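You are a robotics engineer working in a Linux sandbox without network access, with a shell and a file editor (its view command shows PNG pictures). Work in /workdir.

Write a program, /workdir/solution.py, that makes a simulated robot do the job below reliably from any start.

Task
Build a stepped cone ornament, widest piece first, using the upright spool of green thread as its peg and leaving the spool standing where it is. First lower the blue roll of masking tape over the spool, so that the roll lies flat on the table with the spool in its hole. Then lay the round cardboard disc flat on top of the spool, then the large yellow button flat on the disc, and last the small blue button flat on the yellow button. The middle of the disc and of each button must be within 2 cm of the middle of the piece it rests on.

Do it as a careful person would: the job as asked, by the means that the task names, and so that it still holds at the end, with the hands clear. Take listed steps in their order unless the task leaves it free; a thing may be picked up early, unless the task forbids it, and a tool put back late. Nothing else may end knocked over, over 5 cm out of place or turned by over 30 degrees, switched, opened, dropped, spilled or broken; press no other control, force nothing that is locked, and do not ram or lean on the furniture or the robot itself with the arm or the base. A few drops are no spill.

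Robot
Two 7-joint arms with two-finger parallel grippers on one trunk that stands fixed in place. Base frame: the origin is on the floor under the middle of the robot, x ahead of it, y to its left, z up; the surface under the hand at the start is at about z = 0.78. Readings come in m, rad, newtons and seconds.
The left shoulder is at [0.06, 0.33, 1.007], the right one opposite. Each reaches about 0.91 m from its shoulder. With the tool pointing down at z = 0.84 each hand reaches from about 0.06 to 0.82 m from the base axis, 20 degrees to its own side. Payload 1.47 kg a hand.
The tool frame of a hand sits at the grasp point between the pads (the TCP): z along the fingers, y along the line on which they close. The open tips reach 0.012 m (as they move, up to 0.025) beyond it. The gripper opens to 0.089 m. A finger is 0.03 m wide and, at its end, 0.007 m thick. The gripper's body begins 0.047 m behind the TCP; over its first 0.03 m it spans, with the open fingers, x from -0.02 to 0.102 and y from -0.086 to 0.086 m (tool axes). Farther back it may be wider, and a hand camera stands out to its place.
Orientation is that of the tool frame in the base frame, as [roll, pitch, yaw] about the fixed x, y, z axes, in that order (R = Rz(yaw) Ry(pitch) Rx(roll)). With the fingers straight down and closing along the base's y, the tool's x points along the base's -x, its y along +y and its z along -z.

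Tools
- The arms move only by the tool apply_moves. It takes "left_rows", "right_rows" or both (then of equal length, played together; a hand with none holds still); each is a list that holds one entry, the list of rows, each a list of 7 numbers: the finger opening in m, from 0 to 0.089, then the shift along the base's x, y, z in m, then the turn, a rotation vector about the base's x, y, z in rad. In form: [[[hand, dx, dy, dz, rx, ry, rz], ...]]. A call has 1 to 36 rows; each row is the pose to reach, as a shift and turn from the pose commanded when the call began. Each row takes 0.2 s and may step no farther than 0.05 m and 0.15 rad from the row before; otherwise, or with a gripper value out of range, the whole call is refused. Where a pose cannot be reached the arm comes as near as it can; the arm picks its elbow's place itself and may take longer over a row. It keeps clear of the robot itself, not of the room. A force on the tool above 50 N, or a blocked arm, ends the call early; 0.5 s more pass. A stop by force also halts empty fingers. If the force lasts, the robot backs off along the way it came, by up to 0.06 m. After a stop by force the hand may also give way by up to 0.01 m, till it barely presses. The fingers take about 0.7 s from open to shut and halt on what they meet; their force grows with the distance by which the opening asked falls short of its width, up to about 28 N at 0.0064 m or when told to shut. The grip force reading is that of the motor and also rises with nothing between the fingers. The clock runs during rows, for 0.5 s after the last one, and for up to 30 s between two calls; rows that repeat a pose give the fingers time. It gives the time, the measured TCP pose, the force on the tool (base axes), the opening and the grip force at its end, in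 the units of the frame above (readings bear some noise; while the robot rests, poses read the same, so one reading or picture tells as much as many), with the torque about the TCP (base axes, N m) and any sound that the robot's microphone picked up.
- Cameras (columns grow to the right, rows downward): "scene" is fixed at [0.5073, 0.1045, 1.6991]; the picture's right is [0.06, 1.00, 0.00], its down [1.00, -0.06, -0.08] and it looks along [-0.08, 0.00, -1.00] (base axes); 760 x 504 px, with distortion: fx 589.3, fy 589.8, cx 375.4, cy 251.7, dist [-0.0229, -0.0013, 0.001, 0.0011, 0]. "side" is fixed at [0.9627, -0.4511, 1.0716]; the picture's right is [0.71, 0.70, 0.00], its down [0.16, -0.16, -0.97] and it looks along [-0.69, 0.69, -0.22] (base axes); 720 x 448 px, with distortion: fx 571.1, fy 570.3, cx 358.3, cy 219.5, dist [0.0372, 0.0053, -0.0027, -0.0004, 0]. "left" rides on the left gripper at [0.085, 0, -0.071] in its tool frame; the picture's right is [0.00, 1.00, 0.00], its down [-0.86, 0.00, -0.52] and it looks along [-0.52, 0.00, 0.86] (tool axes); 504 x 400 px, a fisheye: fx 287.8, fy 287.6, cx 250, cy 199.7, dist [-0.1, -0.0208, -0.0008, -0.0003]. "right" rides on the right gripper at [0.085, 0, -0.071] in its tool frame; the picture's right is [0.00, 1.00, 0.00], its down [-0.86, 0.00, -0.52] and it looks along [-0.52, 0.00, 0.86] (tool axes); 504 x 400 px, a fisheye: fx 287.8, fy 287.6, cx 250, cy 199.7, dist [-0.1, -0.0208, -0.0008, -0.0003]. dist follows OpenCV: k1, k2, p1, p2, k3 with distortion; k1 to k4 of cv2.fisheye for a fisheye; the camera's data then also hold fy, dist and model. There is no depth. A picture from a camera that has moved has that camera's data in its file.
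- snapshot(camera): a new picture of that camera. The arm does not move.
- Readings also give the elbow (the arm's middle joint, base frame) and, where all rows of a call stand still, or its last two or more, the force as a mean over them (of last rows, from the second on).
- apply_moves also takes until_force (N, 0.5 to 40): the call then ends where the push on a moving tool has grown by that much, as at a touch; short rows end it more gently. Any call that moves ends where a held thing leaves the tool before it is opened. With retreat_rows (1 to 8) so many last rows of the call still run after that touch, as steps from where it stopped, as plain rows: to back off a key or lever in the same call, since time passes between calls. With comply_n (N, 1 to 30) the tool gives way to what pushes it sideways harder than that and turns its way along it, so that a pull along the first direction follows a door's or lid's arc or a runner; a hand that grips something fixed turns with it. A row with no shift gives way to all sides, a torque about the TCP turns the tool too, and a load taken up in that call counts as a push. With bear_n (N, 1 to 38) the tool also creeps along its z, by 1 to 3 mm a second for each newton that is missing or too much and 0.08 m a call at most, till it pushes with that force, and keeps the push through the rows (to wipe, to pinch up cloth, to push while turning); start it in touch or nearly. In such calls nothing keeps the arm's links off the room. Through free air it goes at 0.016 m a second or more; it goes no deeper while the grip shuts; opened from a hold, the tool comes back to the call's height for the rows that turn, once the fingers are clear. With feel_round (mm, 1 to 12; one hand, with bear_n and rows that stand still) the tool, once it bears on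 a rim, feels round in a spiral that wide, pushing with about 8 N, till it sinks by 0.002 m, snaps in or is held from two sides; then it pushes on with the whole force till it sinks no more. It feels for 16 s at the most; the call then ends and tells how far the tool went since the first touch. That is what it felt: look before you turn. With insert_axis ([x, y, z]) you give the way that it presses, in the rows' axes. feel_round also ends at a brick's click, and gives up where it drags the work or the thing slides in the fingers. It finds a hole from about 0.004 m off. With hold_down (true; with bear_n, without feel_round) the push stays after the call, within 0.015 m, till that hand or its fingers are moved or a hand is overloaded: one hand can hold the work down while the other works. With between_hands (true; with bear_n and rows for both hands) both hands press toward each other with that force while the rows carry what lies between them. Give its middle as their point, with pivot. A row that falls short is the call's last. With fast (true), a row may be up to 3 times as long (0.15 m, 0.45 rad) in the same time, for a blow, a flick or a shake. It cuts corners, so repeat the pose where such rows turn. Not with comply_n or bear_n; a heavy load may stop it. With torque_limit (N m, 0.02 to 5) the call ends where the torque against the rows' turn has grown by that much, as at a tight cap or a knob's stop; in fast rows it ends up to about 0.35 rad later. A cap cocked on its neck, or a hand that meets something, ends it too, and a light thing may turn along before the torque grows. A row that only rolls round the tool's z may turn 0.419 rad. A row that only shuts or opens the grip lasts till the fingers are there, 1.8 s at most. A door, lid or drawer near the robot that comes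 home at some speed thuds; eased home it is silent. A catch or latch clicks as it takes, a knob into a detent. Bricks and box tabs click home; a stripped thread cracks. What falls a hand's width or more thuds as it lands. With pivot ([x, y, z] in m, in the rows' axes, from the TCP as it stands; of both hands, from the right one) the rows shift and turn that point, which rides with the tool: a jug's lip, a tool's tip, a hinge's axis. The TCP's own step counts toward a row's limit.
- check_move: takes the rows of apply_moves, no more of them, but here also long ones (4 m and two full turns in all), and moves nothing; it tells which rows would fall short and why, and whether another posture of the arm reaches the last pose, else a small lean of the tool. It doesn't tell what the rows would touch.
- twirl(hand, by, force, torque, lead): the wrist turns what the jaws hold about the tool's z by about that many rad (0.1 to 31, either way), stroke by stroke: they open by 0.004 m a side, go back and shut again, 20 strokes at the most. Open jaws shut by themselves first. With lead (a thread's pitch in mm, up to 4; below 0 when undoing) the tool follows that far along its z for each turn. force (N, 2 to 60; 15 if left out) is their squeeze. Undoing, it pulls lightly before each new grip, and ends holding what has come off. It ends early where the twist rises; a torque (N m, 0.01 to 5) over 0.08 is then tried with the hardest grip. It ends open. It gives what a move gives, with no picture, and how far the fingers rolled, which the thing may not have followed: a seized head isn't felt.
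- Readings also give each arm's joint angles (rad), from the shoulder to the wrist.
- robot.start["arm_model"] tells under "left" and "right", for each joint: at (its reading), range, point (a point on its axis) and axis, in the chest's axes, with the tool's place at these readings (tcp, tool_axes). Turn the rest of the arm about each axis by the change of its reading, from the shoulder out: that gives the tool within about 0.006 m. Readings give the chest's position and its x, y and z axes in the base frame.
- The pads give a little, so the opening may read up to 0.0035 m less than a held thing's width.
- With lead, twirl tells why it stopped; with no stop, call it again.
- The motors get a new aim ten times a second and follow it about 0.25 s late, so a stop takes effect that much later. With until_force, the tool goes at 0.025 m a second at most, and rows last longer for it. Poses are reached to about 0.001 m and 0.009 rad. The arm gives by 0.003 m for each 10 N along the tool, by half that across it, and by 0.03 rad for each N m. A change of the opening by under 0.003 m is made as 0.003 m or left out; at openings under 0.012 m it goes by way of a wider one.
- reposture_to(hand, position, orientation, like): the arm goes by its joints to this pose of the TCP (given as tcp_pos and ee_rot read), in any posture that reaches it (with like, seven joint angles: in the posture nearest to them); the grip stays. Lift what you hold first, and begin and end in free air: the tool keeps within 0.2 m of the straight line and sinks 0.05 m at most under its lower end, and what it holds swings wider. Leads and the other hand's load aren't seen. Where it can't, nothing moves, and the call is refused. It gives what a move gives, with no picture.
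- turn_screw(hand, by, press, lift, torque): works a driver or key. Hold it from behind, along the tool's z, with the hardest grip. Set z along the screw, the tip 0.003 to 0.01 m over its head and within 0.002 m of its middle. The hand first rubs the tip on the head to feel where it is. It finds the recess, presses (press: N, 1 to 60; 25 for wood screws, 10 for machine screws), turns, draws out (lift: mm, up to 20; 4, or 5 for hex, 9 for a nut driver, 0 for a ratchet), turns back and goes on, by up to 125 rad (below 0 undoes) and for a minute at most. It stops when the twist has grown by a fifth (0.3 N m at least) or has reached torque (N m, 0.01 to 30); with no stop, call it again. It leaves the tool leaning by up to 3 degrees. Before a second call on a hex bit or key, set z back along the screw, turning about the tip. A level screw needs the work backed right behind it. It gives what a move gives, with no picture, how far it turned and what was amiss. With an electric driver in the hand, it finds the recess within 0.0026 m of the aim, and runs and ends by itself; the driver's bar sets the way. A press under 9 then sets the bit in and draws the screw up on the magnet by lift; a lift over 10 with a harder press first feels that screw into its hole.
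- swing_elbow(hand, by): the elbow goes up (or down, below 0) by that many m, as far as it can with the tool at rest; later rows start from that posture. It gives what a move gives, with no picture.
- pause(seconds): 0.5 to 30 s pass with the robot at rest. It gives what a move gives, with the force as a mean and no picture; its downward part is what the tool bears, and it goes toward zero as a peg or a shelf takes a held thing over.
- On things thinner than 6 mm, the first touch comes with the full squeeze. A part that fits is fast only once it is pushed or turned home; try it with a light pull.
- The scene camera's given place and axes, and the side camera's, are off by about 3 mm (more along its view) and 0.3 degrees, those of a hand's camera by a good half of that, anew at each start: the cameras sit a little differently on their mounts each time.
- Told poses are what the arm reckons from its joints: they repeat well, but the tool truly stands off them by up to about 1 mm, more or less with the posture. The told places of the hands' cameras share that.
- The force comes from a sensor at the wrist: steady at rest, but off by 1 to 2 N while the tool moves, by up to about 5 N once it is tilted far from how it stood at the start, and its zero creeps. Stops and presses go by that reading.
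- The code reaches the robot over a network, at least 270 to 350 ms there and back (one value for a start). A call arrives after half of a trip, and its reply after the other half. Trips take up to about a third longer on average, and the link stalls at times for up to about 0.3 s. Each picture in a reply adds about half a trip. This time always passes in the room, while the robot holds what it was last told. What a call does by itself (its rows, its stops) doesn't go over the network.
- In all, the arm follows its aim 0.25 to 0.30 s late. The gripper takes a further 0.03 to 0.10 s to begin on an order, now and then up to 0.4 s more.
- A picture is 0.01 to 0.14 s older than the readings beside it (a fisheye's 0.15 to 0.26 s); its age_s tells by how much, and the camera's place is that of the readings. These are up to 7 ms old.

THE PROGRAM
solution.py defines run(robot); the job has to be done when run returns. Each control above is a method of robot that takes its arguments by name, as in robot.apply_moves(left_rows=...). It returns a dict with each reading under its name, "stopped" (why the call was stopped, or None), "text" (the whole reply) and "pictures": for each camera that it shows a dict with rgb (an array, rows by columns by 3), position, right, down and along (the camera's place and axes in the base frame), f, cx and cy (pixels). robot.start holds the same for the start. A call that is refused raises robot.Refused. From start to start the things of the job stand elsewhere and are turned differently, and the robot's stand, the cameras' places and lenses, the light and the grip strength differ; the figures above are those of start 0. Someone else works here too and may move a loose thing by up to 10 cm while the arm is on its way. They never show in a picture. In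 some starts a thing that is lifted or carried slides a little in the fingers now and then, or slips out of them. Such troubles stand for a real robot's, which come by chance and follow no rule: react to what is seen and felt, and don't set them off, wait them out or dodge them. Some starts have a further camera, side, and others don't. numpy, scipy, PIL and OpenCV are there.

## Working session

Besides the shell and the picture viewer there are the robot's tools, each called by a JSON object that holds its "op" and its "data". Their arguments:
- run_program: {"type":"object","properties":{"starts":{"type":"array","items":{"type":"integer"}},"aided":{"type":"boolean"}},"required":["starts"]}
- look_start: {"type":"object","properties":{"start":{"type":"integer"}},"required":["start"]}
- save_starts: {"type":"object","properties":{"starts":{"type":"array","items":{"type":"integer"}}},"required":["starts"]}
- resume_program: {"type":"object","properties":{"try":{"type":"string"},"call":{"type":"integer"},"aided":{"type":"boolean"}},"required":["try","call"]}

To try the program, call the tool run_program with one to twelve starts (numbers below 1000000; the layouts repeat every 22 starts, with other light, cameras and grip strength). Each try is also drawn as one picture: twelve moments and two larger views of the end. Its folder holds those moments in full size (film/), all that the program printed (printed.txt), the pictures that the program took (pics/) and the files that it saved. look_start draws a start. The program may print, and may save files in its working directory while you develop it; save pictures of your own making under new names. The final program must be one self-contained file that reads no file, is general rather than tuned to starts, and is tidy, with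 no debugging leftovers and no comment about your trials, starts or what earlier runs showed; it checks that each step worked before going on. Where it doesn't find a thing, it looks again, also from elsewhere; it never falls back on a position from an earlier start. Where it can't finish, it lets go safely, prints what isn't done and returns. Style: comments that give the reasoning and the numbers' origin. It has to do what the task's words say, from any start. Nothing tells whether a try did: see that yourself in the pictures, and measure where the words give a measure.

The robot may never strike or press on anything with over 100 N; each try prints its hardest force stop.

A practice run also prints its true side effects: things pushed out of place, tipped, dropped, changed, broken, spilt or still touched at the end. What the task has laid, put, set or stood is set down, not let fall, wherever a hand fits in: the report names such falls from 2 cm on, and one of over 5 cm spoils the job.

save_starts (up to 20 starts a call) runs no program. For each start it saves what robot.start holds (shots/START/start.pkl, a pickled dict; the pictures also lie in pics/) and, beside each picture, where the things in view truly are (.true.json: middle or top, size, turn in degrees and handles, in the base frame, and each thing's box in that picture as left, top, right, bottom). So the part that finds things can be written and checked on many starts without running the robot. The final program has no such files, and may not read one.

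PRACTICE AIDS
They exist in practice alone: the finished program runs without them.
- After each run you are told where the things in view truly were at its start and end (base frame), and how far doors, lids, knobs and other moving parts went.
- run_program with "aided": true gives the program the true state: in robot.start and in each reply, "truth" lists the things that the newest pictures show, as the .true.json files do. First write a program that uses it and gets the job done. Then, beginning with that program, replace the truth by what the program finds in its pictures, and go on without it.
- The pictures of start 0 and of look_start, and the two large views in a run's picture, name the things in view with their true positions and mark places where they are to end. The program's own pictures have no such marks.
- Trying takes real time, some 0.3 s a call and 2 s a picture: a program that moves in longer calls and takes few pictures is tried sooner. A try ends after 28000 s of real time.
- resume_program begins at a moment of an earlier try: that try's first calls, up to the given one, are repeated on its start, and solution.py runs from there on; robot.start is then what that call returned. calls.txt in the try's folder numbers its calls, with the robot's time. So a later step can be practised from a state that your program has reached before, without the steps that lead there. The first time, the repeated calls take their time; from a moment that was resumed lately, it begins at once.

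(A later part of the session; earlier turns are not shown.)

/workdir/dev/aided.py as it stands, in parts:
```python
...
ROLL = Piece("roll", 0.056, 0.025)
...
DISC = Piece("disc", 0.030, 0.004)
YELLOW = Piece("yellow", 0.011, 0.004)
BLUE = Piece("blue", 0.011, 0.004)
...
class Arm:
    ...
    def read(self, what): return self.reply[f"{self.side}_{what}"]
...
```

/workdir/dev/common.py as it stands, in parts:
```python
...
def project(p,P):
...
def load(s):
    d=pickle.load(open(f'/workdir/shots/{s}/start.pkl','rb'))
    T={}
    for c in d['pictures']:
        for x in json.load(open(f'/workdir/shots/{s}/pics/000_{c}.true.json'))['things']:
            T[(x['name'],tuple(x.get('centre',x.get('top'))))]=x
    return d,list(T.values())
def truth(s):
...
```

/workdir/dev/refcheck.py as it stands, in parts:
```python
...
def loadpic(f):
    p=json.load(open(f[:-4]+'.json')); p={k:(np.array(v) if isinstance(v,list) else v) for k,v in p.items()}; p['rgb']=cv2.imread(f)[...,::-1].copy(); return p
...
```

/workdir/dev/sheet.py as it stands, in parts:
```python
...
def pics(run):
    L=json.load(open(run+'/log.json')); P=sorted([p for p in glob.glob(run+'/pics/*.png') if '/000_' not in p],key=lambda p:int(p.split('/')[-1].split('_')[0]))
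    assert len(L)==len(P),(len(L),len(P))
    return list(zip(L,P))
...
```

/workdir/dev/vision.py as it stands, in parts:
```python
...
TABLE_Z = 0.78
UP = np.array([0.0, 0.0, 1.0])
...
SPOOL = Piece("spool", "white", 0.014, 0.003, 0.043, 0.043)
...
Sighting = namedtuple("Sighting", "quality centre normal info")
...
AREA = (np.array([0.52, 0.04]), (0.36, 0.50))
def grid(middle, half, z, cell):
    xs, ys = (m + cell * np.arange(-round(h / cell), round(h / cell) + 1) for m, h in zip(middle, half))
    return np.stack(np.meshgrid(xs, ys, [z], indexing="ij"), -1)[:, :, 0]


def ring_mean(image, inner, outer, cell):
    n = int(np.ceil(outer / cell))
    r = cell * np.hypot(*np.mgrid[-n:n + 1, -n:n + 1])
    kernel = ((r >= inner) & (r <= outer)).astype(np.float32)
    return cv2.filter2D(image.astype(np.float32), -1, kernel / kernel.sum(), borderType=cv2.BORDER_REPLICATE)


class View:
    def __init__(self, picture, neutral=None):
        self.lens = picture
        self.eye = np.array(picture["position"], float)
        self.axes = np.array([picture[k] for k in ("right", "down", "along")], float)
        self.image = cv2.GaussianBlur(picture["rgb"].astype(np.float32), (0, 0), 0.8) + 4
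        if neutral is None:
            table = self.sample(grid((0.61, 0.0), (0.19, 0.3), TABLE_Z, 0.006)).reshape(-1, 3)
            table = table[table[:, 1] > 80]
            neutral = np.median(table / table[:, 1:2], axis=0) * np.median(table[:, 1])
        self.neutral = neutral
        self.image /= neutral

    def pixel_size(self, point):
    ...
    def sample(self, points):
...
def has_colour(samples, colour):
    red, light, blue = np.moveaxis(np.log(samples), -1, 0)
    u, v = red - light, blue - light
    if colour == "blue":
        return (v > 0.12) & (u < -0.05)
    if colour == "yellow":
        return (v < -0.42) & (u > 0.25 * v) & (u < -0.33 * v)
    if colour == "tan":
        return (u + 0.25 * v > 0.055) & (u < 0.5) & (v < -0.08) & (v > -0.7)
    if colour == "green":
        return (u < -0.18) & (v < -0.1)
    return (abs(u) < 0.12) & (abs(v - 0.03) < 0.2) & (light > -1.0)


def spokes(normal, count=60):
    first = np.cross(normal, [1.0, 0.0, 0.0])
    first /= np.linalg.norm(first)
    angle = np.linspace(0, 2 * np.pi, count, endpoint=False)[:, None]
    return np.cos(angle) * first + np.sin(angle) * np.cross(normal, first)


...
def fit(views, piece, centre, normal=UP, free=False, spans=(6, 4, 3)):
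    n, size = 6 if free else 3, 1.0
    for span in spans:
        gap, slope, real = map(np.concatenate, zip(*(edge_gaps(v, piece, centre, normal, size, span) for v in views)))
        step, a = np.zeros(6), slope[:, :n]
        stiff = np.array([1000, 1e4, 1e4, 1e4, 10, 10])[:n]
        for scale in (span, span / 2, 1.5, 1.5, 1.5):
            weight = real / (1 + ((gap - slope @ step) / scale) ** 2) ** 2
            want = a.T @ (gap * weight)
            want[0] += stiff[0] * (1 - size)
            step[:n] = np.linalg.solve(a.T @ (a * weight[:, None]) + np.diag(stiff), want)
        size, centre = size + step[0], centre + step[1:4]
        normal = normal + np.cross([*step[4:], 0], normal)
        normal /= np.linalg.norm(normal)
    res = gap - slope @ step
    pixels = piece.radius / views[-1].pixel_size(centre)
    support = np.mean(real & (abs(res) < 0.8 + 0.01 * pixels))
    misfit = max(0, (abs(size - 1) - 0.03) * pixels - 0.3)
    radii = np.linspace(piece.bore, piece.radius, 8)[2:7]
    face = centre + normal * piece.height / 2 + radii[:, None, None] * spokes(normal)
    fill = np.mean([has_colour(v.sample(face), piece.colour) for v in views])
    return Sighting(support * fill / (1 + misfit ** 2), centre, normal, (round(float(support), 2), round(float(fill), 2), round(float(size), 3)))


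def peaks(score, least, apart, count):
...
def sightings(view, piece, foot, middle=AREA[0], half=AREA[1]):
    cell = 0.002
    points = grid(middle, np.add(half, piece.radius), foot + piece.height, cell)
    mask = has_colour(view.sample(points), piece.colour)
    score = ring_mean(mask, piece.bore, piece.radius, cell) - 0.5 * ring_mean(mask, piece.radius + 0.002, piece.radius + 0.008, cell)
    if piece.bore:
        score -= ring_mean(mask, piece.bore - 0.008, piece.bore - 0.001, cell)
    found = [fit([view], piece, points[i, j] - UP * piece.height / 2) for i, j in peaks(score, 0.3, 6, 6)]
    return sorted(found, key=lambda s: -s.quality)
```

View /tmp/a.png

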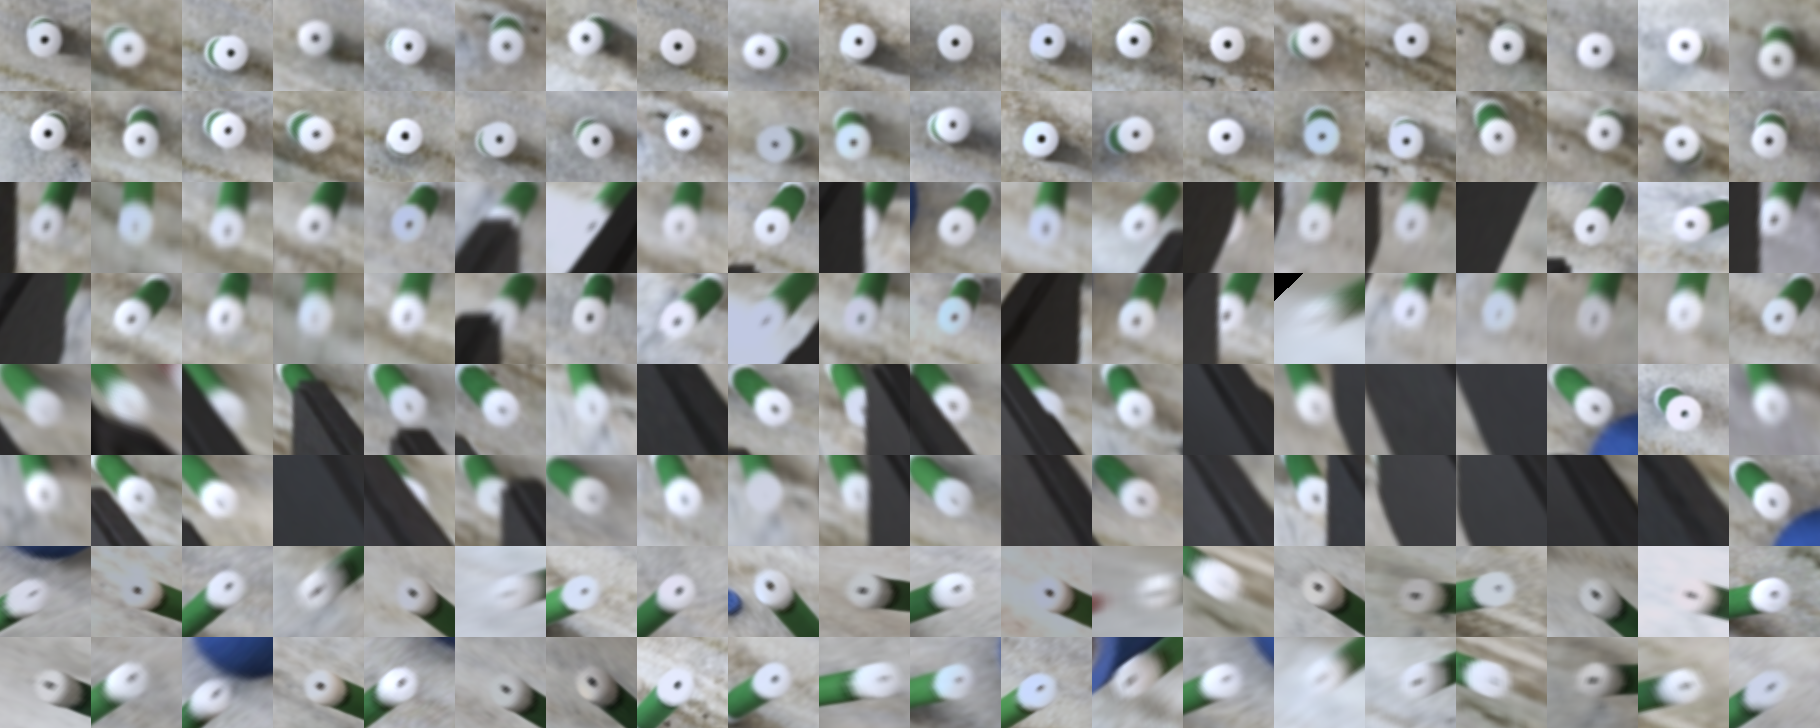

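```bash
cd /workdir && python3 - <<'E'
s=open('dev/vision.py').read()
s=s.replace('''    misfit = max(0, (abs(size - 1) - 0.03) * pixels - 0.3)''','''    misfit = max(0, (abs(size - 1) - 0.01 - 0.007 / np.linalg.norm(centre - views[-1].eye)) * pixels - 0.3)''')
s=s.replace('''    fill = np.mean([has_colour(v.sample(face), piece.colour) for v in views])
''','''    fill = np.mean([np.sort(has_colour(v.sample(face), piece.colour).mean(1))[-2:] for v in views])
''')
s=s.replace("(v > 0.12) & (u < -0.05)","(v > 0.18) & (u < -0.1)").replace("peaks(score, 0.3, 6, 6)","peaks(score, 0.2, 6, 6)")
s+='''

def spool_sightings(view, middle=AREA[0], half=AREA[1]):
    cell = 0.001
    points = grid(middle, np.add(half, SPOOL.radius), TABLE_Z + SPOOL.height, cell)
    white = np.nan_to_num(view.sample(points).min(2))
    face = ring_mean(white, 0.0065, 0.0105, cell)
    rough = np.sqrt(abs(ring_mean(white ** 2, 0.0065, 0.0105, cell) - face ** 2))
    score = (face - ring_mean(white, 0, 0.0015, cell) - 3 * rough) / (face + 0.1)
    found = []
    for i, j in peaks(score, 0.08, 10, 8):
        centre = points[i, j] - UP * SPOOL.height / 2
        rim = fit([view], SPOOL, centre, spans=(3,))
        green = has_colour(view.sample(grid(centre[:2], (0.014, 0.014), TABLE_Z + 0.008, 0.002)), "green").mean()
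        slant = np.linalg.norm((view.eye - centre)[:2]) / (view.eye - centre)[2]
        found.append(Sighting(float(score[i, j]), centre, UP, (rim.info, round(float(np.linalg.norm(rim.centre - centre) * 1000), 1), round(float(green), 2), round(float(slant), 2))))
    return sorted(found, key=lambda s: -s.quality)
'''
open('dev/vision.py','w').write(s)
E
cat > /tmp/r.py <<'E'
import sys,glob; sys.path.insert(0,'/workdir/dev')
from common import *; from vision import *; from sheet import pics; from refcheck import loadpic
def show(tag,S,c):
    tr=[x for x in S if np.linalg.norm(x.centre-c)<0.015]; fa=[x for x in S if np.linalg.norm(x.centre-c)>=0.015]
    print(tag,*((round(tr[0].quality,2),tr[0].info,round(np.linalg.norm(tr[0].centre-c)*1000,1)) if tr else ['none']),'| F',*[(round(f.quality,2),f.centre[:2].round(2),f.info) for f in fa[:1]])
for s in range(40):
    d,_=load(s); T=truth(s); show(s,spool_sightings(View(d['pictures']['scene'])),T['spool'])
for run in sorted(glob.glob('runs/006_*')+['runs/004_start0']):
    N={c:View(loadpic(run+f"/pics/000_{c}.png")).neutral for c in('left','right','scene')}
    for l,f in pics(run):
        if (l['piece'],l['label']) in(('roll','carry'),('roll','over'),('roll','after'),('disc','carry')):
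            c=np.array(l['where']['spool']); show(run[9:]+l['piece']+l['label'],spool_sightings(View(loadpic(f),N[l['cam']]),c[:2],(0.12,0.12)),c)
E
python3 /tmp/r.py
```

```text
0 0.53 ((0.88, 1.0, 0.99), 0.4, 0.0, 0.14) 5.1 | F (0.19, array([ 0.74, -0.4 ]), ((0.12, 1.0, 1.001), 6.5, 0.0, 0.62))
1 0.28 ((1.0, 1.0, 0.999), 0.2, 0.0, 0.21) 7.6 | F (0.14, array([ 0.33, -0.09]), ((0.27, 1.0, 1.01), 1.1, 0.0, 0.31))
2 0.55 ((0.97, 1.0, 0.987), 0.4, 0.04, 0.2) 6.7 | F (0.24, array([ 0.38, -0.15]), ((0.27, 0.87, 1.014), 3.1, 0.0, 0.33))
3 0.24 ((1.0, 1.0, 0.985), 0.7, 0.0, 0.13) 6.3 | F (0.24, array([ 0.23, -0.  ]), ((0.13, 1.0, 1.001), 5.1, 0.0, 0.39))
4 0.47 ((0.85, 1.0, 1.0), 0.4, 0.0, 0.12) 1.5 | F (0.14, array([0.72, 0.  ]), ((0.23, 1.0, 1.002), 1.6, 0.0, 0.22))
5 0.31 ((1.0, 1.0, 1.003), 0.4, 0.12, 0.33) 5.0 | F (0.3, array([0.62, 0.44]), ((0.0, 1.0, 1.0), 0.0, 0.0, 0.54))
6 0.41 ((0.95, 1.0, 0.984), 0.4, 0.06, 0.29) 7.8 | F (0.15, array([ 0.25, -0.03]), ((0.25, 1.0, 1.006), 2.4, 0.0, 0.31))
7 0.59 ((1.0, 1.0, 0.999), 0.3, 0.0, 0.07) 4.2 | F (0.16, array([ 0.32, -0.02]), ((0.0, 1.0, 1.0), 0.0, 0.0, 0.47))
8 0.36 ((1.0, 1.0, 0.99), 0.4, 0.04, 0.28) 11.2 | F (0.23, array([0.29, 0.25]), ((0.4, 0.79, 0.966), 4.4, 0.0, 0.24))
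9 0.51 ((0.88, 1.0, 1.001), 0.2, 0.0, 0.09) 5.9 | F (0.2, array([ 0.29, -0.09]), ((0.18, 1.0, 1.003), 0.8, 0.0, 0.51))
10 0.6 ((1.0, 1.0, 1.005), 0.2, 0.0, 0.07) 2.1 | F (0.21, array([ 0.36, -0.03]), ((0.25, 0.0, 1.02), 2.5, 0.0, 0.38))
11 0.61 ((0.92, 1.0, 0.993), 0.4, 0.0, 0.11) 4.2 | F (0.22, array([ 0.34, -0.04]), ((0.25, 1.0, 1.008), 2.9, 0.0, 0.43))
12 0.51 ((1.0, 1.0, 0.999), 0.0, 0.0, 0.18) 5.0 | F (0.25, array([0.25, 0.08]), ((0.22, 0.0, 1.003), 2.9, 0.0, 0.27))
13 0.58 ((1.0, 1.0, 0.994), 0.1, 0.0, 0.1) 1.5 | F (0.21, array([ 0.39, -0.02]), ((0.27, 1.0, 1.01), 1.4, 0.0, 0.42))
14 0.31 ((1.0, 1.0, 1.0), 0.6, 0.0, 0.2) 6.4 | F (0.16, array([0.32, 0.01]), ((0.23, 0.0, 1.002), 3.5, 0.0, 0.4))
15 0.52 ((1.0, 1.0, 0.995), 0.3, 0.0, 0.02) 4.2 | F (0.21, array([ 0.38, -0.07]), ((0.22, 0.97, 1.003), 1.8, 0.0, 0.38))
16 0.45 ((0.93, 1.0, 0.992), 0.7, 0.0, 0.13) 4.2 | F (0.16, array([0.71, 0.27]), ((0.0, 1.0, 1.0), 0.0, 0.0, 0.18))
17 0.32 ((1.0, 1.0, 1.008), 0.5, 0.0, 0.06) 5.0 | F (0.19, array([ 0.33, -0.1 ]), ((0.22, 0.29, 1.008), 2.9, 0.0, 0.3))
18 0.42 ((0.98, 1.0, 0.987), 0.3, 0.0, 0.17) 1.1 | F (0.35, array([0.78, 0.48]), ((0.0, 1.0, 1.0), 0.0, 0.0, 0.59))
19 0.21 ((1.0, 1.0, 1.003), 1.3, 0.19, 0.44) 12.2 | F (0.27, array([0.59, 0.49]), ((0.0, 1.0, 1.0), 0.0, 0.0, 0.52))
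20 0.52 ((0.95, 1.0, 0.987), 0.9, 0.0, 0.17) 2.9 | F (0.22, array([ 0.25, -0.02]), ((0.13, 0.0, 1.003), 0.5, 0.0, 0.38))
21 0.34 ((1.0, 1.0, 1.005), 0.9, 0.17, 0.38) 5.0 | F (0.12, array([0.71, 0.01]), ((0.07, 1.0, 1.0), 1.6, 0.0, 0.51))
22 0.44 ((1.0, 1.0, 0.988), 0.4, 0.04, 0.2) 5.0 | F (0.32, array([ 0.31, -0.11]), ((0.22, 0.0, 1.005), 1.9, 0.0, 0.28))
23 0.42 ((1.0, 1.0, 0.996), 0.2, 0.13, 0.3) 2.9 | F (0.23, array([ 0.33, -0.14]), ((0.18, 0.0, 1.004), 3.1, 0.0, 0.3))
24 0.62 ((0.93, 1.0, 0.993), 0.9, 0.0, 0.11) 3.0 | F (0.21, array([0.37, 0.06]), ((0.28, 0.02, 1.003), 3.7, 0.0, 0.45))
25 0.53 ((0.9, 1.0, 0.985), 0.2, 0.0, 0.16) 2.3 | F (0.17, array([ 0.32, -0.09]), ((0.23, 1.0, 1.007), 3.3, 0.0, 0.36))
26 0.48 ((1.0, 1.0, 0.967), 0.6, 0.02, 0.19) 4.3 | F (0.23, array([ 0.25, -0.12]), ((0.22, 1.0, 1.008), 2.5, 0.0, 0.19))
27 0.44 ((0.85, 1.0, 1.016), 1.1, 0.0, 0.12) 3.6 | F (0.3, array([0.63, 0.43]), ((0.0, 1.0, 1.0), 0.0, 0.0, 0.68))
28 0.37 ((1.0, 1.0, 1.025), 0.6, 0.03, 0.32) 6.1 | F (0.21, array([0.23, 0.22]), ((0.03, 1.0, 1.0), 3.9, 0.0, 0.42))
29 0.37 ((0.98, 1.0, 0.989), 1.2, 0.18, 0.39) 10.3 | F (0.25, array([ 0.65, -0.41]), ((0.05, 1.0, 0.999), 4.8, 0.0, 0.61))
30 0.27 ((0.93, 1.0, 0.986), 0.4, 0.01, 0.19) 10.2 | F (0.19, array([ 0.29, -0.12]), ((0.25, 1.0, 1.006), 2.0, 0.0, 0.34))
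31 0.67 ((1.0, 1.0, 0.994), 0.5, 0.0, 0.06) 4.5 | F (0.29, array([ 0.39, -0.13]), ((0.33, 1.0, 1.009), 3.6, 0.0, 0.37))
32 0.46 ((1.0, 1.0, 1.006), 0.7, 0.09, 0.3) 2.3 | F (0.14, array([ 0.77, -0.01]), ((0.03, 1.0, 1.0), 2.7, 0.0, 0.18))
33 0.51 ((1.0, 1.0, 1.002), 0.2, 0.0, 0.03) 2.1 | F (0.26, array([ 0.26, -0.05]), ((0.0, 1.0, 1.0), 0.0, 0.0, 0.39))
34 0.42 ((1.0, 1.0, 1.012), 0.5, 0.08, 0.29) 2.1 | F (0.18, array([ 0.2 , -0.13]), ((0.22, 0.14, 1.011), 3.5, 0.0, 0.15))
35 0.52 ((0.93, 1.0, 0.994), 0.4, 0.0, 0.16) 5.7 | F (0.14, array([ 0.32, -0.07]), ((0.25, 0.02, 1.006), 1.7, 0.0, 0.32))
36 0.28 ((1.0, 1.0, 0.998), 0.1, 0.29, 0.47) 3.0 | F (0.18, array([ 0.2 , -0.13]), ((0.4, 0.91, 0.976), 1.5, 0.0, 0.14))
37 0.24 ((0.98, 1.0, 0.985), 0.4, 0.0, 0.21) 10.5 | F (0.14, array([0.23, 0.03]), ((0.17, 1.0, 1.005), 1.8, 0.0, 0.21))
38 0.38 ((1.0, 1.0, 0.999), 0.6, 0.0, 0.2) 5.4 | F (0.11, array([0.85, 0.02]), ((0.07, 1.0, 0.996), 4.1, 0.0, 0.21))
39 0.42 ((0.98, 1.0, 0.998), 0.9, 0.08, 0.3) 5.7 | F (0.15, array([0.65, 0.26]), ((0.2, 1.0, 1.004), 1.7, 0.0, 0.43))
start0rollcarry 0.59 ((0.9, 1.0, 0.985), 0.7, 0.12, 0.3) 2.3 | F
start0rollover 0.48 ((0.3, 1.0, 0.971), 1.7, 0.0, 0.7) 1.1 | F (0.11, array([0.71, 0.21]), ((0.0, 1.0, 1.0), 0.0, 0.0, 1.21))
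start0rollafter 0.58 ((1.0, 1.0, 1.003), 0.1, 0.23, 0.46) 1.5 | F (0.12, array([0.71, 0.24]), ((0.0, 1.0, 1.0), 0.0, 0.0, 0.81))
start0disccarry 0.64 ((0.98, 1.0, 0.982), 0.3, 0.05, 0.28) 1.1 | F (0.11, array([0.7 , 0.23]), ((0.0, 1.0, 1.0), 0.0, 0.0, 0.85))
start1rollcarry 0.52 ((1.0, 1.0, 1.011), 0.6, 0.11, 0.27) 1.5 | F
start1rollover 0.41 ((0.57, 1.0, 1.028), 0.7, 0.0, 0.6) 0.5 | F
start1rollafter 0.74 ((1.0, 1.0, 1.016), 0.5, 0.08, 0.38) 0.5 | F (0.2, array([0.74, 0.25]), ((0.0, 1.0, 1.0), 0.0, 0.0, 0.7))
start1disccarry 0.67 ((1.0, 1.0, 1.015), 0.4, 0.03, 0.24) 1.1 | F (0.16, array([0.73, 0.25]), ((0.12, 1.0, 1.002), 2.4, 0.0, 0.67))
start2rollcarry 0.59 ((0.83, 1.0, 1.015), 0.8, 0.15, 0.3) 2.3 | F
start2rollover 0.63 ((0.65, 1.0, 1.0), 1.5, 0.0, 0.73) 3.6 | F (0.26, array([ 0.73, -0.03]), ((0.0, 1.0, 1.0), 0.0, 0.0, 0.18))
start2rollafter 0.61 ((0.98, 1.0, 1.034), 0.7, 0.26, 0.48) 2.3 | F (0.21, array([ 0.73, -0.03]), ((0.02, 1.0, 1.0), 1.2, 0.0, 0.34))
start2disccarry 0.63 ((1.0, 1.0, 1.024), 0.2, 0.08, 0.29) 2.3 | F (0.16, array([0.71, 0.18]), ((0.0, 1.0, 1.0), 0.0, 0.0, 0.9))
start3rollcarry 0.54 ((0.77, 1.0, 1.046), 0.3, 0.11, 0.3) 2.3 | F
start3rollover 0.51 ((0.45, 1.0, 1.024), 0.5, 0.0, 0.72) 2.9 | F (0.19, array([0.69, 0.03]), ((0.0, 1.0, 1.0), 0.0, 0.0, 0.42))
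start3rollafter 0.59 ((0.97, 1.0, 1.045), 0.4, 0.25, 0.46) 1.1 | F (0.2, array([0.68, 0.01]), ((0.0, 1.0, 1.0), 0.0, 0.0, 0.14))
start3disccarry 0.61 ((0.87, 1.0, 1.043), 0.8, 0.06, 0.28) 2.1 | F (0.08, array([0.55, 0.01]), ((0.0, 1.0, 1.0), 0.0, 0.0, 0.74))
start5rollcarry 0.75 ((0.82, 1.0, 1.023), 0.2, 0.11, 0.3) 1.5 | F (0.15, array([ 0.62, -0.17]), ((0.0, 1.0, 1.0), 0.0, 0.0, 0.61))
start5rollover 0.34 ((0.3, 1.0, 1.002), 0.9, 0.0, 0.7) 1.1 | F (0.11, array([ 0.68, -0.12]), ((0.0, 1.0, 1.0), 0.0, 0.0, 0.51))
start5rollafter 0.72 ((0.98, 1.0, 1.019), 0.2, 0.13, 0.47) 1.5 | F (0.11, array([ 0.69, -0.14]), ((0.0, 1.0, 1.0), 0.0, 0.0, 0.22))
start5disccarry 0.78 ((0.97, 1.0, 1.02), 0.2, 0.01, 0.28) 1.5 | F (0.09, array([ 0.54, -0.09]), ((0.0, 1.0, 1.0), 0.0, 0.0, 0.62))
start6rollcarry 0.47 ((0.58, 1.0, 1.003), 0.6, 0.04, 0.25) 1.1 | F
start6rollover none | F (0.18, array([ 0.73, -0.09]), ((0.03, 1.0, 1.0), 1.6, 0.0, 0.07))
start6rollafter 0.58 ((0.97, 1.0, 1.004), 0.3, 0.12, 0.37) 1.1 | F (0.13, array([ 0.77, -0.14]), ((0.0, 1.0, 1.0), 0.0, 0.0, 0.19))
start6disccarry 0.42 ((0.92, 1.0, 0.994), 0.7, 0.01, 0.29) 1.1 | F
start8rollcarry 0.64 ((1.0, 1.0, 1.003), 0.3, 0.15, 0.31) 1.5 | F
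start8rollover 0.6 ((0.68, 1.0, 0.978), 0.5, 0.0, 0.72) 2.1 | F (0.09, array([0.6, 0. ]), ((0.0, 1.0, 1.0), 0.0, 0.0, 0.38))
start8rollafter 0.63 ((0.98, 1.0, 1.012), 1.0, 0.24, 0.48) 1.5 | F
start8disccarry 0.74 ((1.0, 1.0, 1.015), 0.4, 0.01, 0.29) 2.3 | F (0.18, array([ 0.66, -0.02]), ((0.03, 1.0, 1.0), 5.0, 0.0, 0.72))
```

```bash
cd /workdir && python3 dev/evalrun.py | grep -E "high|low|'after'|support|end"; python3 - <<'E'
import json,glob,collections,numpy as np,sys
sys.path.insert(0,'dev'); from common import *
H=collections.defaultdict(list); near=[]
for s in range(22):
    d,T=load(s); t=truth(s)
    for x in T:
        if 'centre' in x and x['name'] not in('masking tape','cardboard disc','thread spool'):
            dd=min(np.linalg.norm(np.array(x['centre'][:2])-t[k][:2]) for k in('roll','disc','spool','yellow','blue'))
            if dd>0.001: H[x['name']].append((round(x['foot_top_z'][1]-0.78,3),round(dd,3),x['size']))
    near.append([round(np.linalg.norm(t[k][:2]-t['spool'][:2]),3) for k in('roll','disc','yellow','blue')])
for k,v in H.items(): print(k,len(v),'top',max(a[0] for a in v),'nearest job piece',min(a[1] for a in v),v[0][2])
print(np.min(near,0),np.max(near,0))
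E
grep -h "rest error" runs/006_*/printed.txt | awk '{printf "%.4f ", $3}'
```

```text
('blue', 'after') q [0.8  0.92 1.   1.   1.   1.  ] err 3.9 false 0.38 worst (0.98, 0.82, 1.008)
('blue', 'end') q [0. 1. 1. 1. 1. 1.] err 7.5 false 0.48 worst None
('blue', 'high') q [0.95 0.98 0.98 1.   1.   1.  ] err 2.2 false 0.32 worst (0.95, 1.0, 0.97)
('blue', 'low') q [0.75 0.77 0.87 0.97 0.97 1.  ] err 3.2 false 0.27 worst (0.8, 1.0, 0.915)
('disc', 'after') q [0.87 0.87 0.88 0.88 0.9  0.9 ] err 2.3 false 0.2 worst (0.87, 1.0, 0.985)
('disc', 'carry_support') q [0.73 0.87 0.87 0.88 0.92 0.92 0.93] err 2.0 false 0.18 worst (0.73, 1.0, 1.011)
('disc', 'high') q [0.98 1.   1.   1.   1.   1.   1.  ] err 2.8 false 0 worst (0.98, 1.0, 0.982)
('disc', 'low') q [0.57 0.85 0.88 0.9  0.92 0.95 0.97 1.  ] err 3.9 false 0.18 worst (0.73, 0.78, 1.028)
('roll', 'after') q [0.92 0.96 0.97 0.97 0.98 0.98 0.98] err 2.5 false 0 worst (0.92, 1.0, 1.007)
('roll', 'carry_support') q [0.64 0.78 0.85 0.86 0.89 0.89 0.92] err 2.8 false 0 worst (0.8, 0.8, 1.006)
('roll', 'high') q [0.93 0.97 0.97 0.97 0.97 0.98 1.  ] err 2.8 false 0 worst (0.93, 1.0, 1.006)
('roll', 'low') q [0.54 0.76 0.79 0.8  0.8  0.81 0.81 0.82] err 3.1 false 0 worst (0.78, 0.69, 1.001)
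('yellow', 'after') q [0.45 0.9  0.92 0.92 0.93 0.95] err 3.0 false 0 worst (0.78, 0.57, 0.96)
('yellow', 'after_scene') q [0.  0.  0.  0.  0.  0.8] err 6.0 false 0.01 worst None
('yellow', 'carry') q [0.31 0.83 0.84 0.88 0.88 0.92 0.98] err 3.1 false 0.03 worst (0.92, 0.33, 1.054)
('yellow', 'carry_support') q [0.78 0.83 0.87 0.92 0.97 0.98] err 2.7 false 0.04 worst (0.78, 1.0, 1.008)
('yellow', 'gripped') q [0.13 0.5  0.6  0.68 0.73 0.78 0.82] err 3.9 false 0 worst (0.35, 0.37, 0.929)
('yellow', 'high') q [0.95 0.95 1.   1.   1.   1.   1.  ] err 2.1 false 0.05 worst (0.95, 1.0, 0.999)
('yellow', 'lifted') q [0.   0.   0.8  0.9  0.92 0.94 0.97] err 3.9 false 0 worst None
('yellow', 'lost') q [0.36] err 6.7 false 0.15 worst (0.65, 0.55, 1.007)
('yellow', 'low') q [0.73 0.77 0.9  0.95 1.   1.   1.  ] err 3.2 false 0 worst (0.73, 1.0, 0.973)
('yellow', 'over') q [0.26 0.65 0.77 0.78 0.83 0.97] err 3.4 false 0 worst (0.48, 0.53, 1.041)
('yellow', 'touch') q [0.24 0.57 0.57 0.62 0.68 0.7 ] err 2.5 false 0 worst (0.53, 0.46, 1.004)
0.0008 -0.0005 -0.0004 -0.0017 -0.0002 0.0007 -0.0001 -0.0005 -0.0004 0.0006 -0.0009 -0.0007 -0.0006 0.0005 0.0004 -0.0019 0.0028 -0.0002 -0.0002 -0.0009 -0.0001 Traceback (most recent call last):
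  File "<stdin>", line 9, in <module>
KeyError: 'foot_top_z'
```

```bash
cd /workdir && python3 - <<'E'
import json,glob,collections,numpy as np,sys
sys.path.insert(0,'dev'); from common import *
H=collections.defaultdict(list); near=[]
for s in range(22):
    d,T=load(s); t=truth(s)
    for x in T:
        if 'centre' in x and x['name'] not in('masking tape','cardboard disc','thread spool'):
            dd=min(np.linalg.norm(np.array(x['centre'][:2])-t[k][:2]) for k in('roll','disc','spool','yellow','blue'))
            if dd>0.001: H[x['name']].append((round(x.get('foot_top_z',[0,0])[1]-0.78,3),round(dd,3),x['size']))
    near.append([round(np.linalg.norm(t[k][:2]-t['spool'][:2]),3) for k in('roll','disc','yellow','blue')])
for k,v in H.items(): print(k,len(v),'top',max(a[0] for a in v),'nearest job piece',min(a[1] for a in v),v[0][2])
print(np.min(near,0),np.max(near,0))
E
cat > /tmp/r.py <<'E'
import sys,glob; sys.path.insert(0,'/workdir/dev')
from common import *; from vision import *; from sheet import pics; from refcheck import loadpic
PP={p.name:p for p in(ROLL,DISC,YELLOW,BLUE)}; ims=[]
for run in sorted(glob.glob('runs/006_*')+['runs/004_start0']):
    N={c:View(loadpic(run+f"/pics/000_{c}.png")).neutral for c in('left','right','scene')}
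    for l,f in pics(run):
        if l['label'] in('high','low','after','end'):
            v=View(loadpic(f),N[l['cam']]); P=PP[l['piece']]; c=np.array(l['where'][P.name]); s=fit([v],P,c)
            if s.info[1]<0.85:
                R=P.radius*1.4; o=v.sample(grid(c[:2],(R,R),c[2]+P.height/2,R/120)); m=has_colour(o,P.colour)
                im=np.clip(np.nan_to_num(o)*150,0,255).astype(np.uint8)[...,::-1]; ims.append(np.vstack([im,np.dstack([m*255]*3).astype(np.uint8)]))
                face=c+UP*P.height/2+np.linspace(P.bore,P.radius,8)[2:7][:,None,None]*spokes(UP); a=np.log(v.sample(face)); 
                print(run,l['piece'],l['label'],s.info,'neutral',N[l['cam']].round(),'u',np.nanpercentile(a[...,0]-a[...,1],[10,50,90],axis=1).round(2)[:,-1],'v',np.nanpercentile(a[...,2]-a[...,1],[10,50,90],axis=1).round(2)[:,-1])
cv2.imwrite('/tmp/a.png',np.hstack(ims))
E
python3 /tmp/r.py
```

```text
runs/006_start1 blue after (0.98, 0.82, 1.008) neutral [225. 209. 181.] u [-0.26 -0.17 -0.12] v [0.38 0.45 0.52]
runs/006_start2 disc low (0.72, 0.78, 1.027) neutral [201. 193. 171.] u [0.02 0.16 0.18] v [-0.24 -0.22 -0.03]
runs/006_start5 yellow after (0.8, 0.57, 0.965) neutral [179. 161. 133.] u [-0.03  0.03  0.05] v [-0.61 -0.42 -0.32]
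runs/006_start8 roll low (0.78, 0.69, 1.001) neutral [186. 173. 145.] u [-0.38 -0.16  0.01] v [-0.    0.42  0.59]Traceback (most recent call last):
  File "<stdin>", line 9, in <module>
KeyError: 'size'
```

View /tmp/a.png

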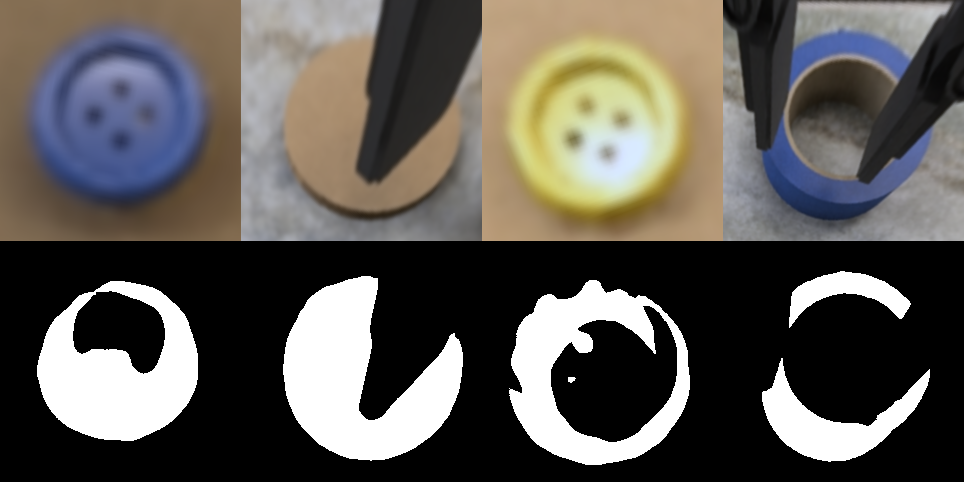

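```bash
cd /workdir && python3 - <<'E'
s=open('dev/vision.py').read()
s=s.replace("        self.image /= neutral\n","        self.image = np.minimum(self.image / neutral, 255 / neutral.max())\n")
s=s.replace("(v > 0.18) & (u < -0.1)","(v - u > 0.28) & (v > 0.14) & (u < 0.03)")
s=s.replace("(v < -0.42) & (u > 0.25 * v) & (u < -0.33 * v)","(v < np.where(light > 0.1, -0.25, -0.42)) & (u > 0.25 * v) & (u < -0.3 * v)")
open('dev/vision.py','w').write(s)
E
python3 dev/evalrun.py | grep -E "high|low'\)|'low|'after'|support|end"; python3 dev/evalstart.py | grep -v "median res" | grep -A3 -E "scene"
python3 - <<'E'
import json,glob,collections,numpy as np,sys
sys.path.insert(0,'dev'); from common import *
H=collections.defaultdict(list); near=[]
for s in range(22):
    d,T=load(s); t=truth(s)
    for x in T:
        if 'centre' in x and x['name'] not in('masking tape','cardboard disc','thread spool'):
            dd=min(np.linalg.norm(np.array(x['centre'][:2])-t[k][:2]) for k in('roll','disc','spool','yellow','blue'))
            if dd>0.001: H[x['name']].append((round(x.get('foot_top_z',[0,0])[1]-0.78,3),round(dd,3),x.get('size')))
    near.append([round(np.linalg.norm(t[k][:2]-t['spool'][:2]),3) for k in('roll','disc','yellow','blue')])
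for k,v in H.items(): print(k,len(v),'top',max(a[0] for a in v),'nearest job piece',min(a[1] for a in v),v[0][2])
print(np.min(near,0),np.max(near,0))
E
cat > solution.py <<'E'
import numpy as np
def run(robot):
    def go(rows, **k):
        r = robot.apply_moves(right_rows=[rows], **k)
        print(r['right_tcp_pos'], r['right_ee_rot'], r['stopped'], [(k, r[k]) for k in r if not k.startswith(('left_','right_','chest','text','time','truth','pict','stopped'))])
    go([[0.089, 0.04 * k, 0, -0.005 * k, 0, 0, 0] for k in range(1, 12)])
    go([[0.089, 0, 0, 0, 0, 0, 0]])
    go([[0.089, -0.04, 0, 0, 0, 0, 0]])
    go([[0.089, -0.04 * k, 0, 0, 0, 0, 0] for k in range(1, 5)])
E
```

```text
('blue', 'after') q [0.98 0.98 0.99 1.   1.   1.  ] err 3.9 false 0.33 worst (0.98, 1.0, 1.008)
('blue', 'end') q [1. 1. 1. 1. 1. 1.] err 7.5 false 0.55 worst (1.0, 1.0, 0.984)
('blue', 'high') q [0.95 0.98 0.98 1.   1.   1.  ] err 2.2 false 0.3 worst (0.95, 1.0, 0.97)
('blue', 'low') q [0.75 0.75 0.87 0.97 0.97 1.  ] err 3.2 false 0.33 worst (0.75, 1.0, 1.024)
('disc', 'after') q [0.87 0.87 0.88 0.88 0.9  0.9 ] err 2.3 false 0.2 worst (0.87, 1.0, 0.985)
('disc', 'carry_support') q [0.73 0.87 0.87 0.88 0.92 0.92 0.93] err 2.0 false 0.18 worst (0.73, 1.0, 1.011)
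('disc', 'high') q [0.98 1.   1.   1.   1.   1.   1.  ] err 2.8 false 0 worst (0.98, 1.0, 0.982)
('disc', 'low') q [0.57 0.85 0.88 0.9  0.92 0.95 0.97 1.  ] err 3.9 false 0.18 worst (0.73, 0.78, 1.028)
('roll', 'after') q [0.92 0.96 0.97 0.97 0.98 0.98 0.98] err 2.5 false 0 worst (0.92, 1.0, 1.007)
('roll', 'carry_support') q [0.64 0.8  0.85 0.88 0.9  0.9  0.93] err 2.8 false 0 worst (0.8, 0.8, 1.006)
('roll', 'high') q [0.93 0.97 0.97 0.97 0.97 0.98 0.99] err 2.8 false 0 worst (0.93, 1.0, 1.006)
('roll', 'low') q [0.56 0.79 0.8  0.8  0.8  0.82 0.82 0.82] err 3.1 false 0 worst (0.78, 0.72, 1.001)
('yellow', 'after') q [0.53 0.9  0.9  0.93 0.95 0.98] err 3.0 false 0 worst (0.73, 0.72, 0.97)
('yellow', 'carry_support') q [0.82 0.83 0.87 0.92 0.97 0.98] err 2.7 false 0.04 worst (0.82, 1.0, 1.011)
('yellow', 'high') q [0.95 0.95 1.   1.   1.   1.   1.  ] err 2.1 false 0.05 worst (0.95, 1.0, 0.999)
('yellow', 'low') q [0.73 0.77 0.9  0.95 1.   1.   1.  ] err 3.2 false 0 worst (0.73, 1.0, 0.973)
('scene', 'blue') n 40 true q pct [0. 1. 1. 1. 1.] err [ 5.2 11.6] false [0.6  0.58 0.55 0.55 0.53] t 0.032
     32 True 0 None false 0.37 [ 0.62 -0.02  0.78] (0.37, 1.0, 0.973)
     38 True 0 None false 0.48 [0.53 0.24 0.78] (0.48, 1.0, 1.012)
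('scene', 'disc') n 40 true q pct [0.   0.98 1.   1.   1.  ] err [ 5.  11.6] false [0.45 0.4  0.4  0.4  0.4 ] t 0.037
     28 True 0 None false 0.33 [ 0.87 -0.39  0.78] (0.33, 1.0, 1.01)
('scene', 'roll') n 40 true q pct [0.59 0.83 0.95 0.98 1.  ] err [ 4.9 11.6] false [0 0 0 0 0] t 0.043
     18 True 0.59 (0.78, 0.77, 0.994) false 0 None None
     29 True 0.62 (0.8, 0.78, 0.992) false 0 None None
('scene', 'yellow') n 40 true q pct [0. 1. 1. 1. 1.] err [ 5.  11.7] false [0.48 0.47 0.45 0.44 0.43] t 0.032
     32 True 0 None false 0 None None
('side', 'blue') n 40 true q pct [0.   0.   0.   0.82 0.94] err [ 4.3 13.5] false [0.9  0.53 0.5  0.43 0.42] t 0.035
     22 True 0 None false 0.9 [0.47 0.02 0.78] (0.9, 1.0, 0.979)
button 51 top 0.004 nearest job piece 0.115 [0.022, 0.021, 0.004]
wide blue brush 20 top 0.012 nearest job piece 0.13 [0.19, 0.018, 0.012]
thin red brush 20 top 0.006 nearest job piece 0.159 [0.19, 0.006, 0.006]
crayon 7 top 0.008 nearest job piece 0.307 [0.092, 0.008, 0.008]
red paint pot 17 top 0.045 nearest job piece 0.097 [0.036, 0.036, 0.045]
drip tile 9 top 0.006 nearest job piece 0.227 [0.075, 0.075, 0.006]
hot glue gun 2 top 0.105 nearest job piece 0.447 [0.193, 0.055, 0.106]
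glue gun trigger 2 top -0.78 nearest job piece 0.443 None
red paint cap 6 top 0.011 nearest job piece 0.249 [0.038, 0.038, 0.011]
brush water glass 4 top 0.092 nearest job piece 0.327 [0.08, 0.078, 0.092]
sponge 1 top -0.78 nearest job piece 0.372 None
[0.115 0.12  0.122 0.093] [0.409 0.445 0.386 0.333]
```

{"op": "run_program", "data": {"starts": [0], "aided": true}}

```text
start 0: the program ran to its end; ended at 7 s after 4 calls; force stops 0; side effects: none; picture: runs/007_start0/film.png
truly, at the start (base frame, m): masking tape middle [0.491, 0.235, 0.792], turned -13.0 degrees; marble table top [0.785, 0.0, 0.78], turned -90.0 degrees; cardboard disc middle [0.618, -0.011, 0.782], turned -43.0 degrees; thread spool middle [0.637, 0.121, 0.801], turned -90.0 degrees; button middle [0.515, -0.016, 0.782], turned 139.0 degrees; button middle [0.456, 0.027, 0.782], turned 109.0 degrees; button middle [0.695, -0.262, 0.782], turned -90.0 degrees; button middle [0.678, -0.335, 0.782], turned 51.0 degrees; wide blue brush middle [0.665, 0.37, 0.786], turned -88.0 degrees; button middle [0.669, -0.372, 0.782], turned 98.0 degrees; thin red brush middle [0.7, 0.36, 0.783], turned -82.0 degrees
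truly, at the end (base frame, m): masking tape middle [0.491, 0.235, 0.792], turned -13.0 degrees; marble table top [0.785, 0.0, 0.78], turned -90.0 degrees; cardboard disc middle [0.618, -0.011, 0.782], turned -43.0 degrees; thread spool middle [0.637, 0.121, 0.801], turned -90.0 degrees; button middle [0.515, -0.016, 0.782], turned 139.0 degrees; button middle [0.456, 0.027, 0.782], turned 109.0 degrees; button middle [0.695, -0.262, 0.782], turned -90.0 degrees; button middle [0.678, -0.335, 0.782], turned 51.0 degrees; button middle [0.669, -0.372, 0.782], turned 98.0 degrees; drip tile middle [0.77, -0.345, 0.783], turned -82.0 degrees; wide blue brush middle [0.665, 0.37, 0.786], turned -88.0 degrees; crayon middle [0.665, -0.47, 0.784], turned -90.0 degrees; thin red brush middle [0.7, 0.36, 0.783], turned -82.0 degrees
truly, parts that move: glue gun trigger turns from 0 (shut) to 24 (open) degrees: -0 at the start, -0 to -0 on the way, -0 at the end; loaded hot glue stick slides from 0 (shut) to 46 (open) mm: 0 at the start, 0 to 0 on the way, 0 at the end
[0.7068, -0.1313, 1.0025] [-3.14, -0.003, -3.141] None [('right hand out of reach, approached as far as the arm can', 'row 7 (row 7: the arm is stretched; short by 0.017 m and 0.0 rad)'), ("right joints allow a turn about the tool's z of", [5.934, -0.175])]
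[0.7069, -0.1302, 1.0023] [-3.142, -0.002, -3.141] None [("right joints allow a turn about the tool's z of", [5.934, -0.175])]
[0.667, -0.1304, 1.0025] [-3.142, 0.0, -3.14] None [("right joints allow a turn about the tool's z of", [6.283, -0.175])]
[0.5067, -0.1298, 1.0022] [-3.142, 0.0, -3.14] None [("right joints allow a turn about the tool's z of", [5.76, -0.175])]
```

```bash
cd /workdir && cat > /tmp/r.py <<'E'
import sys,glob; sys.path.insert(0,'/workdir/dev')
from common import *; from sheet import pics; from refcheck import loadpic
from scipy.spatial.transform import Rotation as R
def tip_reach(o): return 0.0253 - 0.055 + np.sqrt(0.055**2 - ((o - 0.017) / 2) ** 2)
rows=[]
for run in sorted(glob.glob('runs/006_*'))[:4]:
    l,f=[x for x in pics(run) if x[0]['label']=='after'][1]; p=loadpic(f); w=l['width']; Rm=R.from_euler('xyz',l['rot']); ims=[]
    for sg in(-1,1):
        z=tip_reach(w); P=np.array([[x,sg*(w/2+y),z-dz] for x in(-0.015,0.015) for y in(0,0.007) for dz in(0,0.02)]); u=project(p,Rm.apply(P)+l['tcp'])
        c=u[4].round().astype(int); x0,y0=c[0]-45,c[1]-20; im=cv2.resize(p['rgb'][y0:y0+110,x0:x0+90,::-1],None,fx=4,fy=4,interpolation=cv2.INTER_CUBIC)
        im=(255*(im/255.)**0.6).astype(np.uint8)
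        for q in u: cv2.circle(im,tuple(((q-(x0,y0)+0.5)*4).round().astype(int).tolist()),2,(0,0,255),-1)
        ims.append(im)
    rows.append(np.hstack(ims))
cv2.imwrite('/tmp/a.png',np.vstack([np.hstack(rows[:2]),np.hstack(rows[2:])]))
E
python3 /tmp/r.py
```

```text
(no output)
```

View /tmp/a.png

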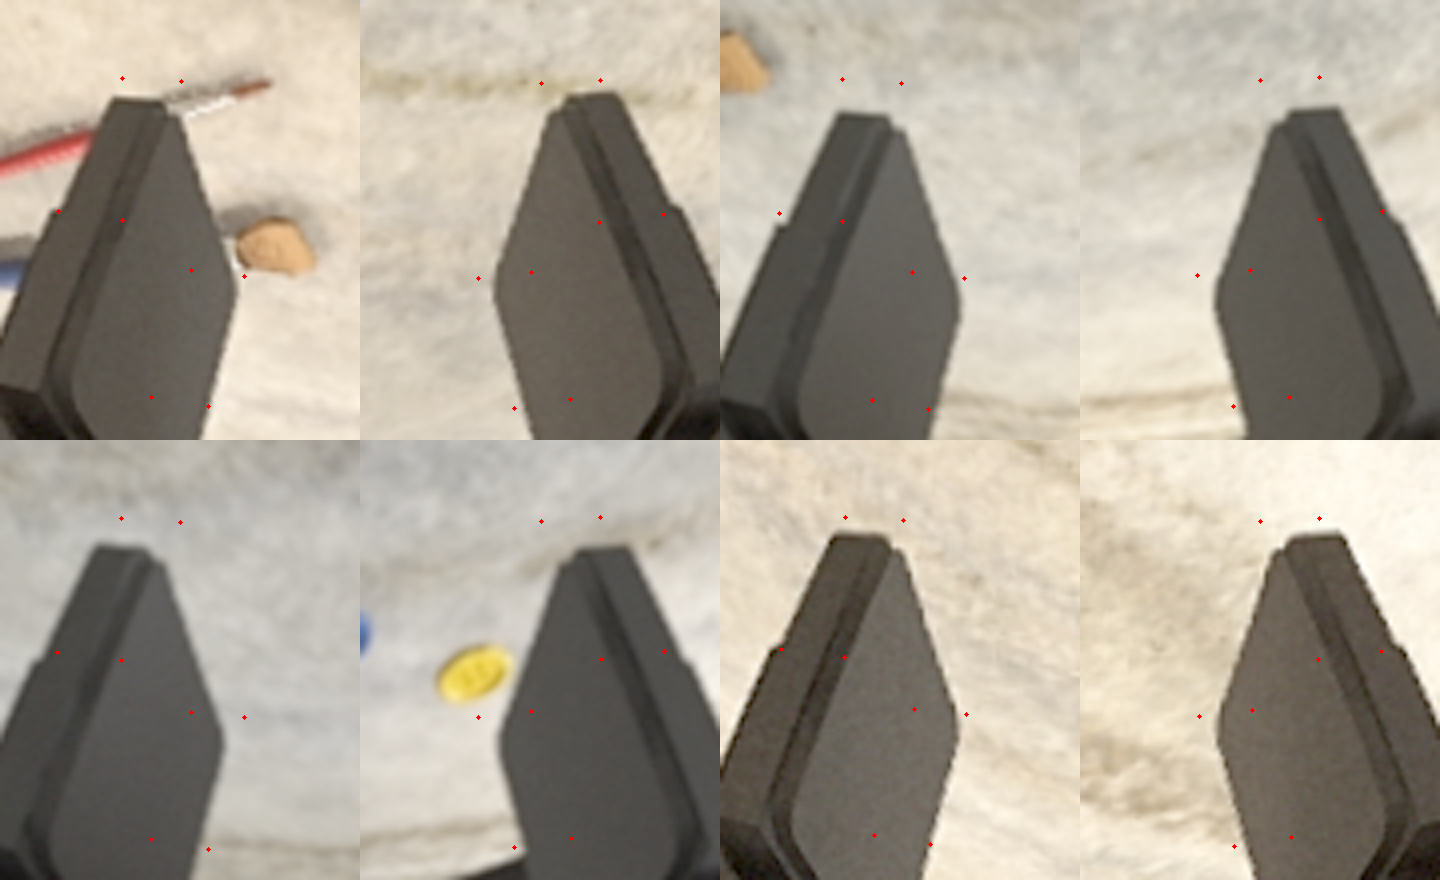

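```bash
cd /workdir && cat > /tmp/r.py <<'E'
import sys,glob; sys.path.insert(0,'/workdir/dev')
from common import *; from vision import *
from scipy.spatial.transform import Rotation as R
acc=[];W=[]
G=grid((0.0,0.05),(0.03,0.02),0.012,0.0001)
for s in range(40):
    d,_=load(s)
    for c in('left','right'):
        v=View(d['pictures'][c]); Rm=R.from_euler('xyz',d[c+'_ee_rot']); W.append(d[c+'_grip_width'])
        for sg in(1,-1):
            P=(G*(1,sg,1))@Rm.as_matrix().T+d[c+'_tcp_pos']
            acc.append(v.sample(P).max(2)>0.55)
print(min(W),max(W))
m=np.mean(acc,0); cv2.imwrite('/tmp/a.png',(m*255).astype(np.uint8))
for x in np.arange(-0.026,0.016,0.002):
    i=int(round((x+0.03)/0.0001)); j=np.where(m[i]<0.45)[0]
    if len(j): print(round(x*1000),round(G[i,j[0],1]*1000,1),round(G[i,j[-1],1]*1000,1))
for y in np.arange(0.044,0.054,0.001):
    j=int(round((y-0.03)/0.0001)); i=np.where(m[:,j]<0.45)[0]; print('y',round(y*1000),round(G[i[-1],j,0]*1000,1))
E
python3 /tmp/r.py
```

```text
0.0887 0.089
-26 50.0 70.0
-24 49.1 70.0
-22 48.3 70.0
-20 47.5 70.0
-18 46.8 70.0
-16 46.3 70.0
-14 46.1 70.0
-12 46.0 70.0
-10 46.1 70.0
-8 46.2 69.6
-6 46.1 67.6
-4 46.1 65.8
-2 46.1 64.0
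0 46.0 62.5
2 46.0 61.1
4 46.0 59.6
6 45.9 58.1
8 46.2 56.6
10 46.5 55.0
12 48.2 52.1Traceback (most recent call last):
  File "/tmp/r.py", line 19, in <module>
    j=int(round((y-0.03)/0.0001)); i=np.where(m[:,j]<0.45)[0]; print('y',round(y*1000),round(G[i[-1],j,0]*1000,1))
                                                                                               ~^^^^
IndexError: index -1 is out of bounds for axis 0 with size 0
```

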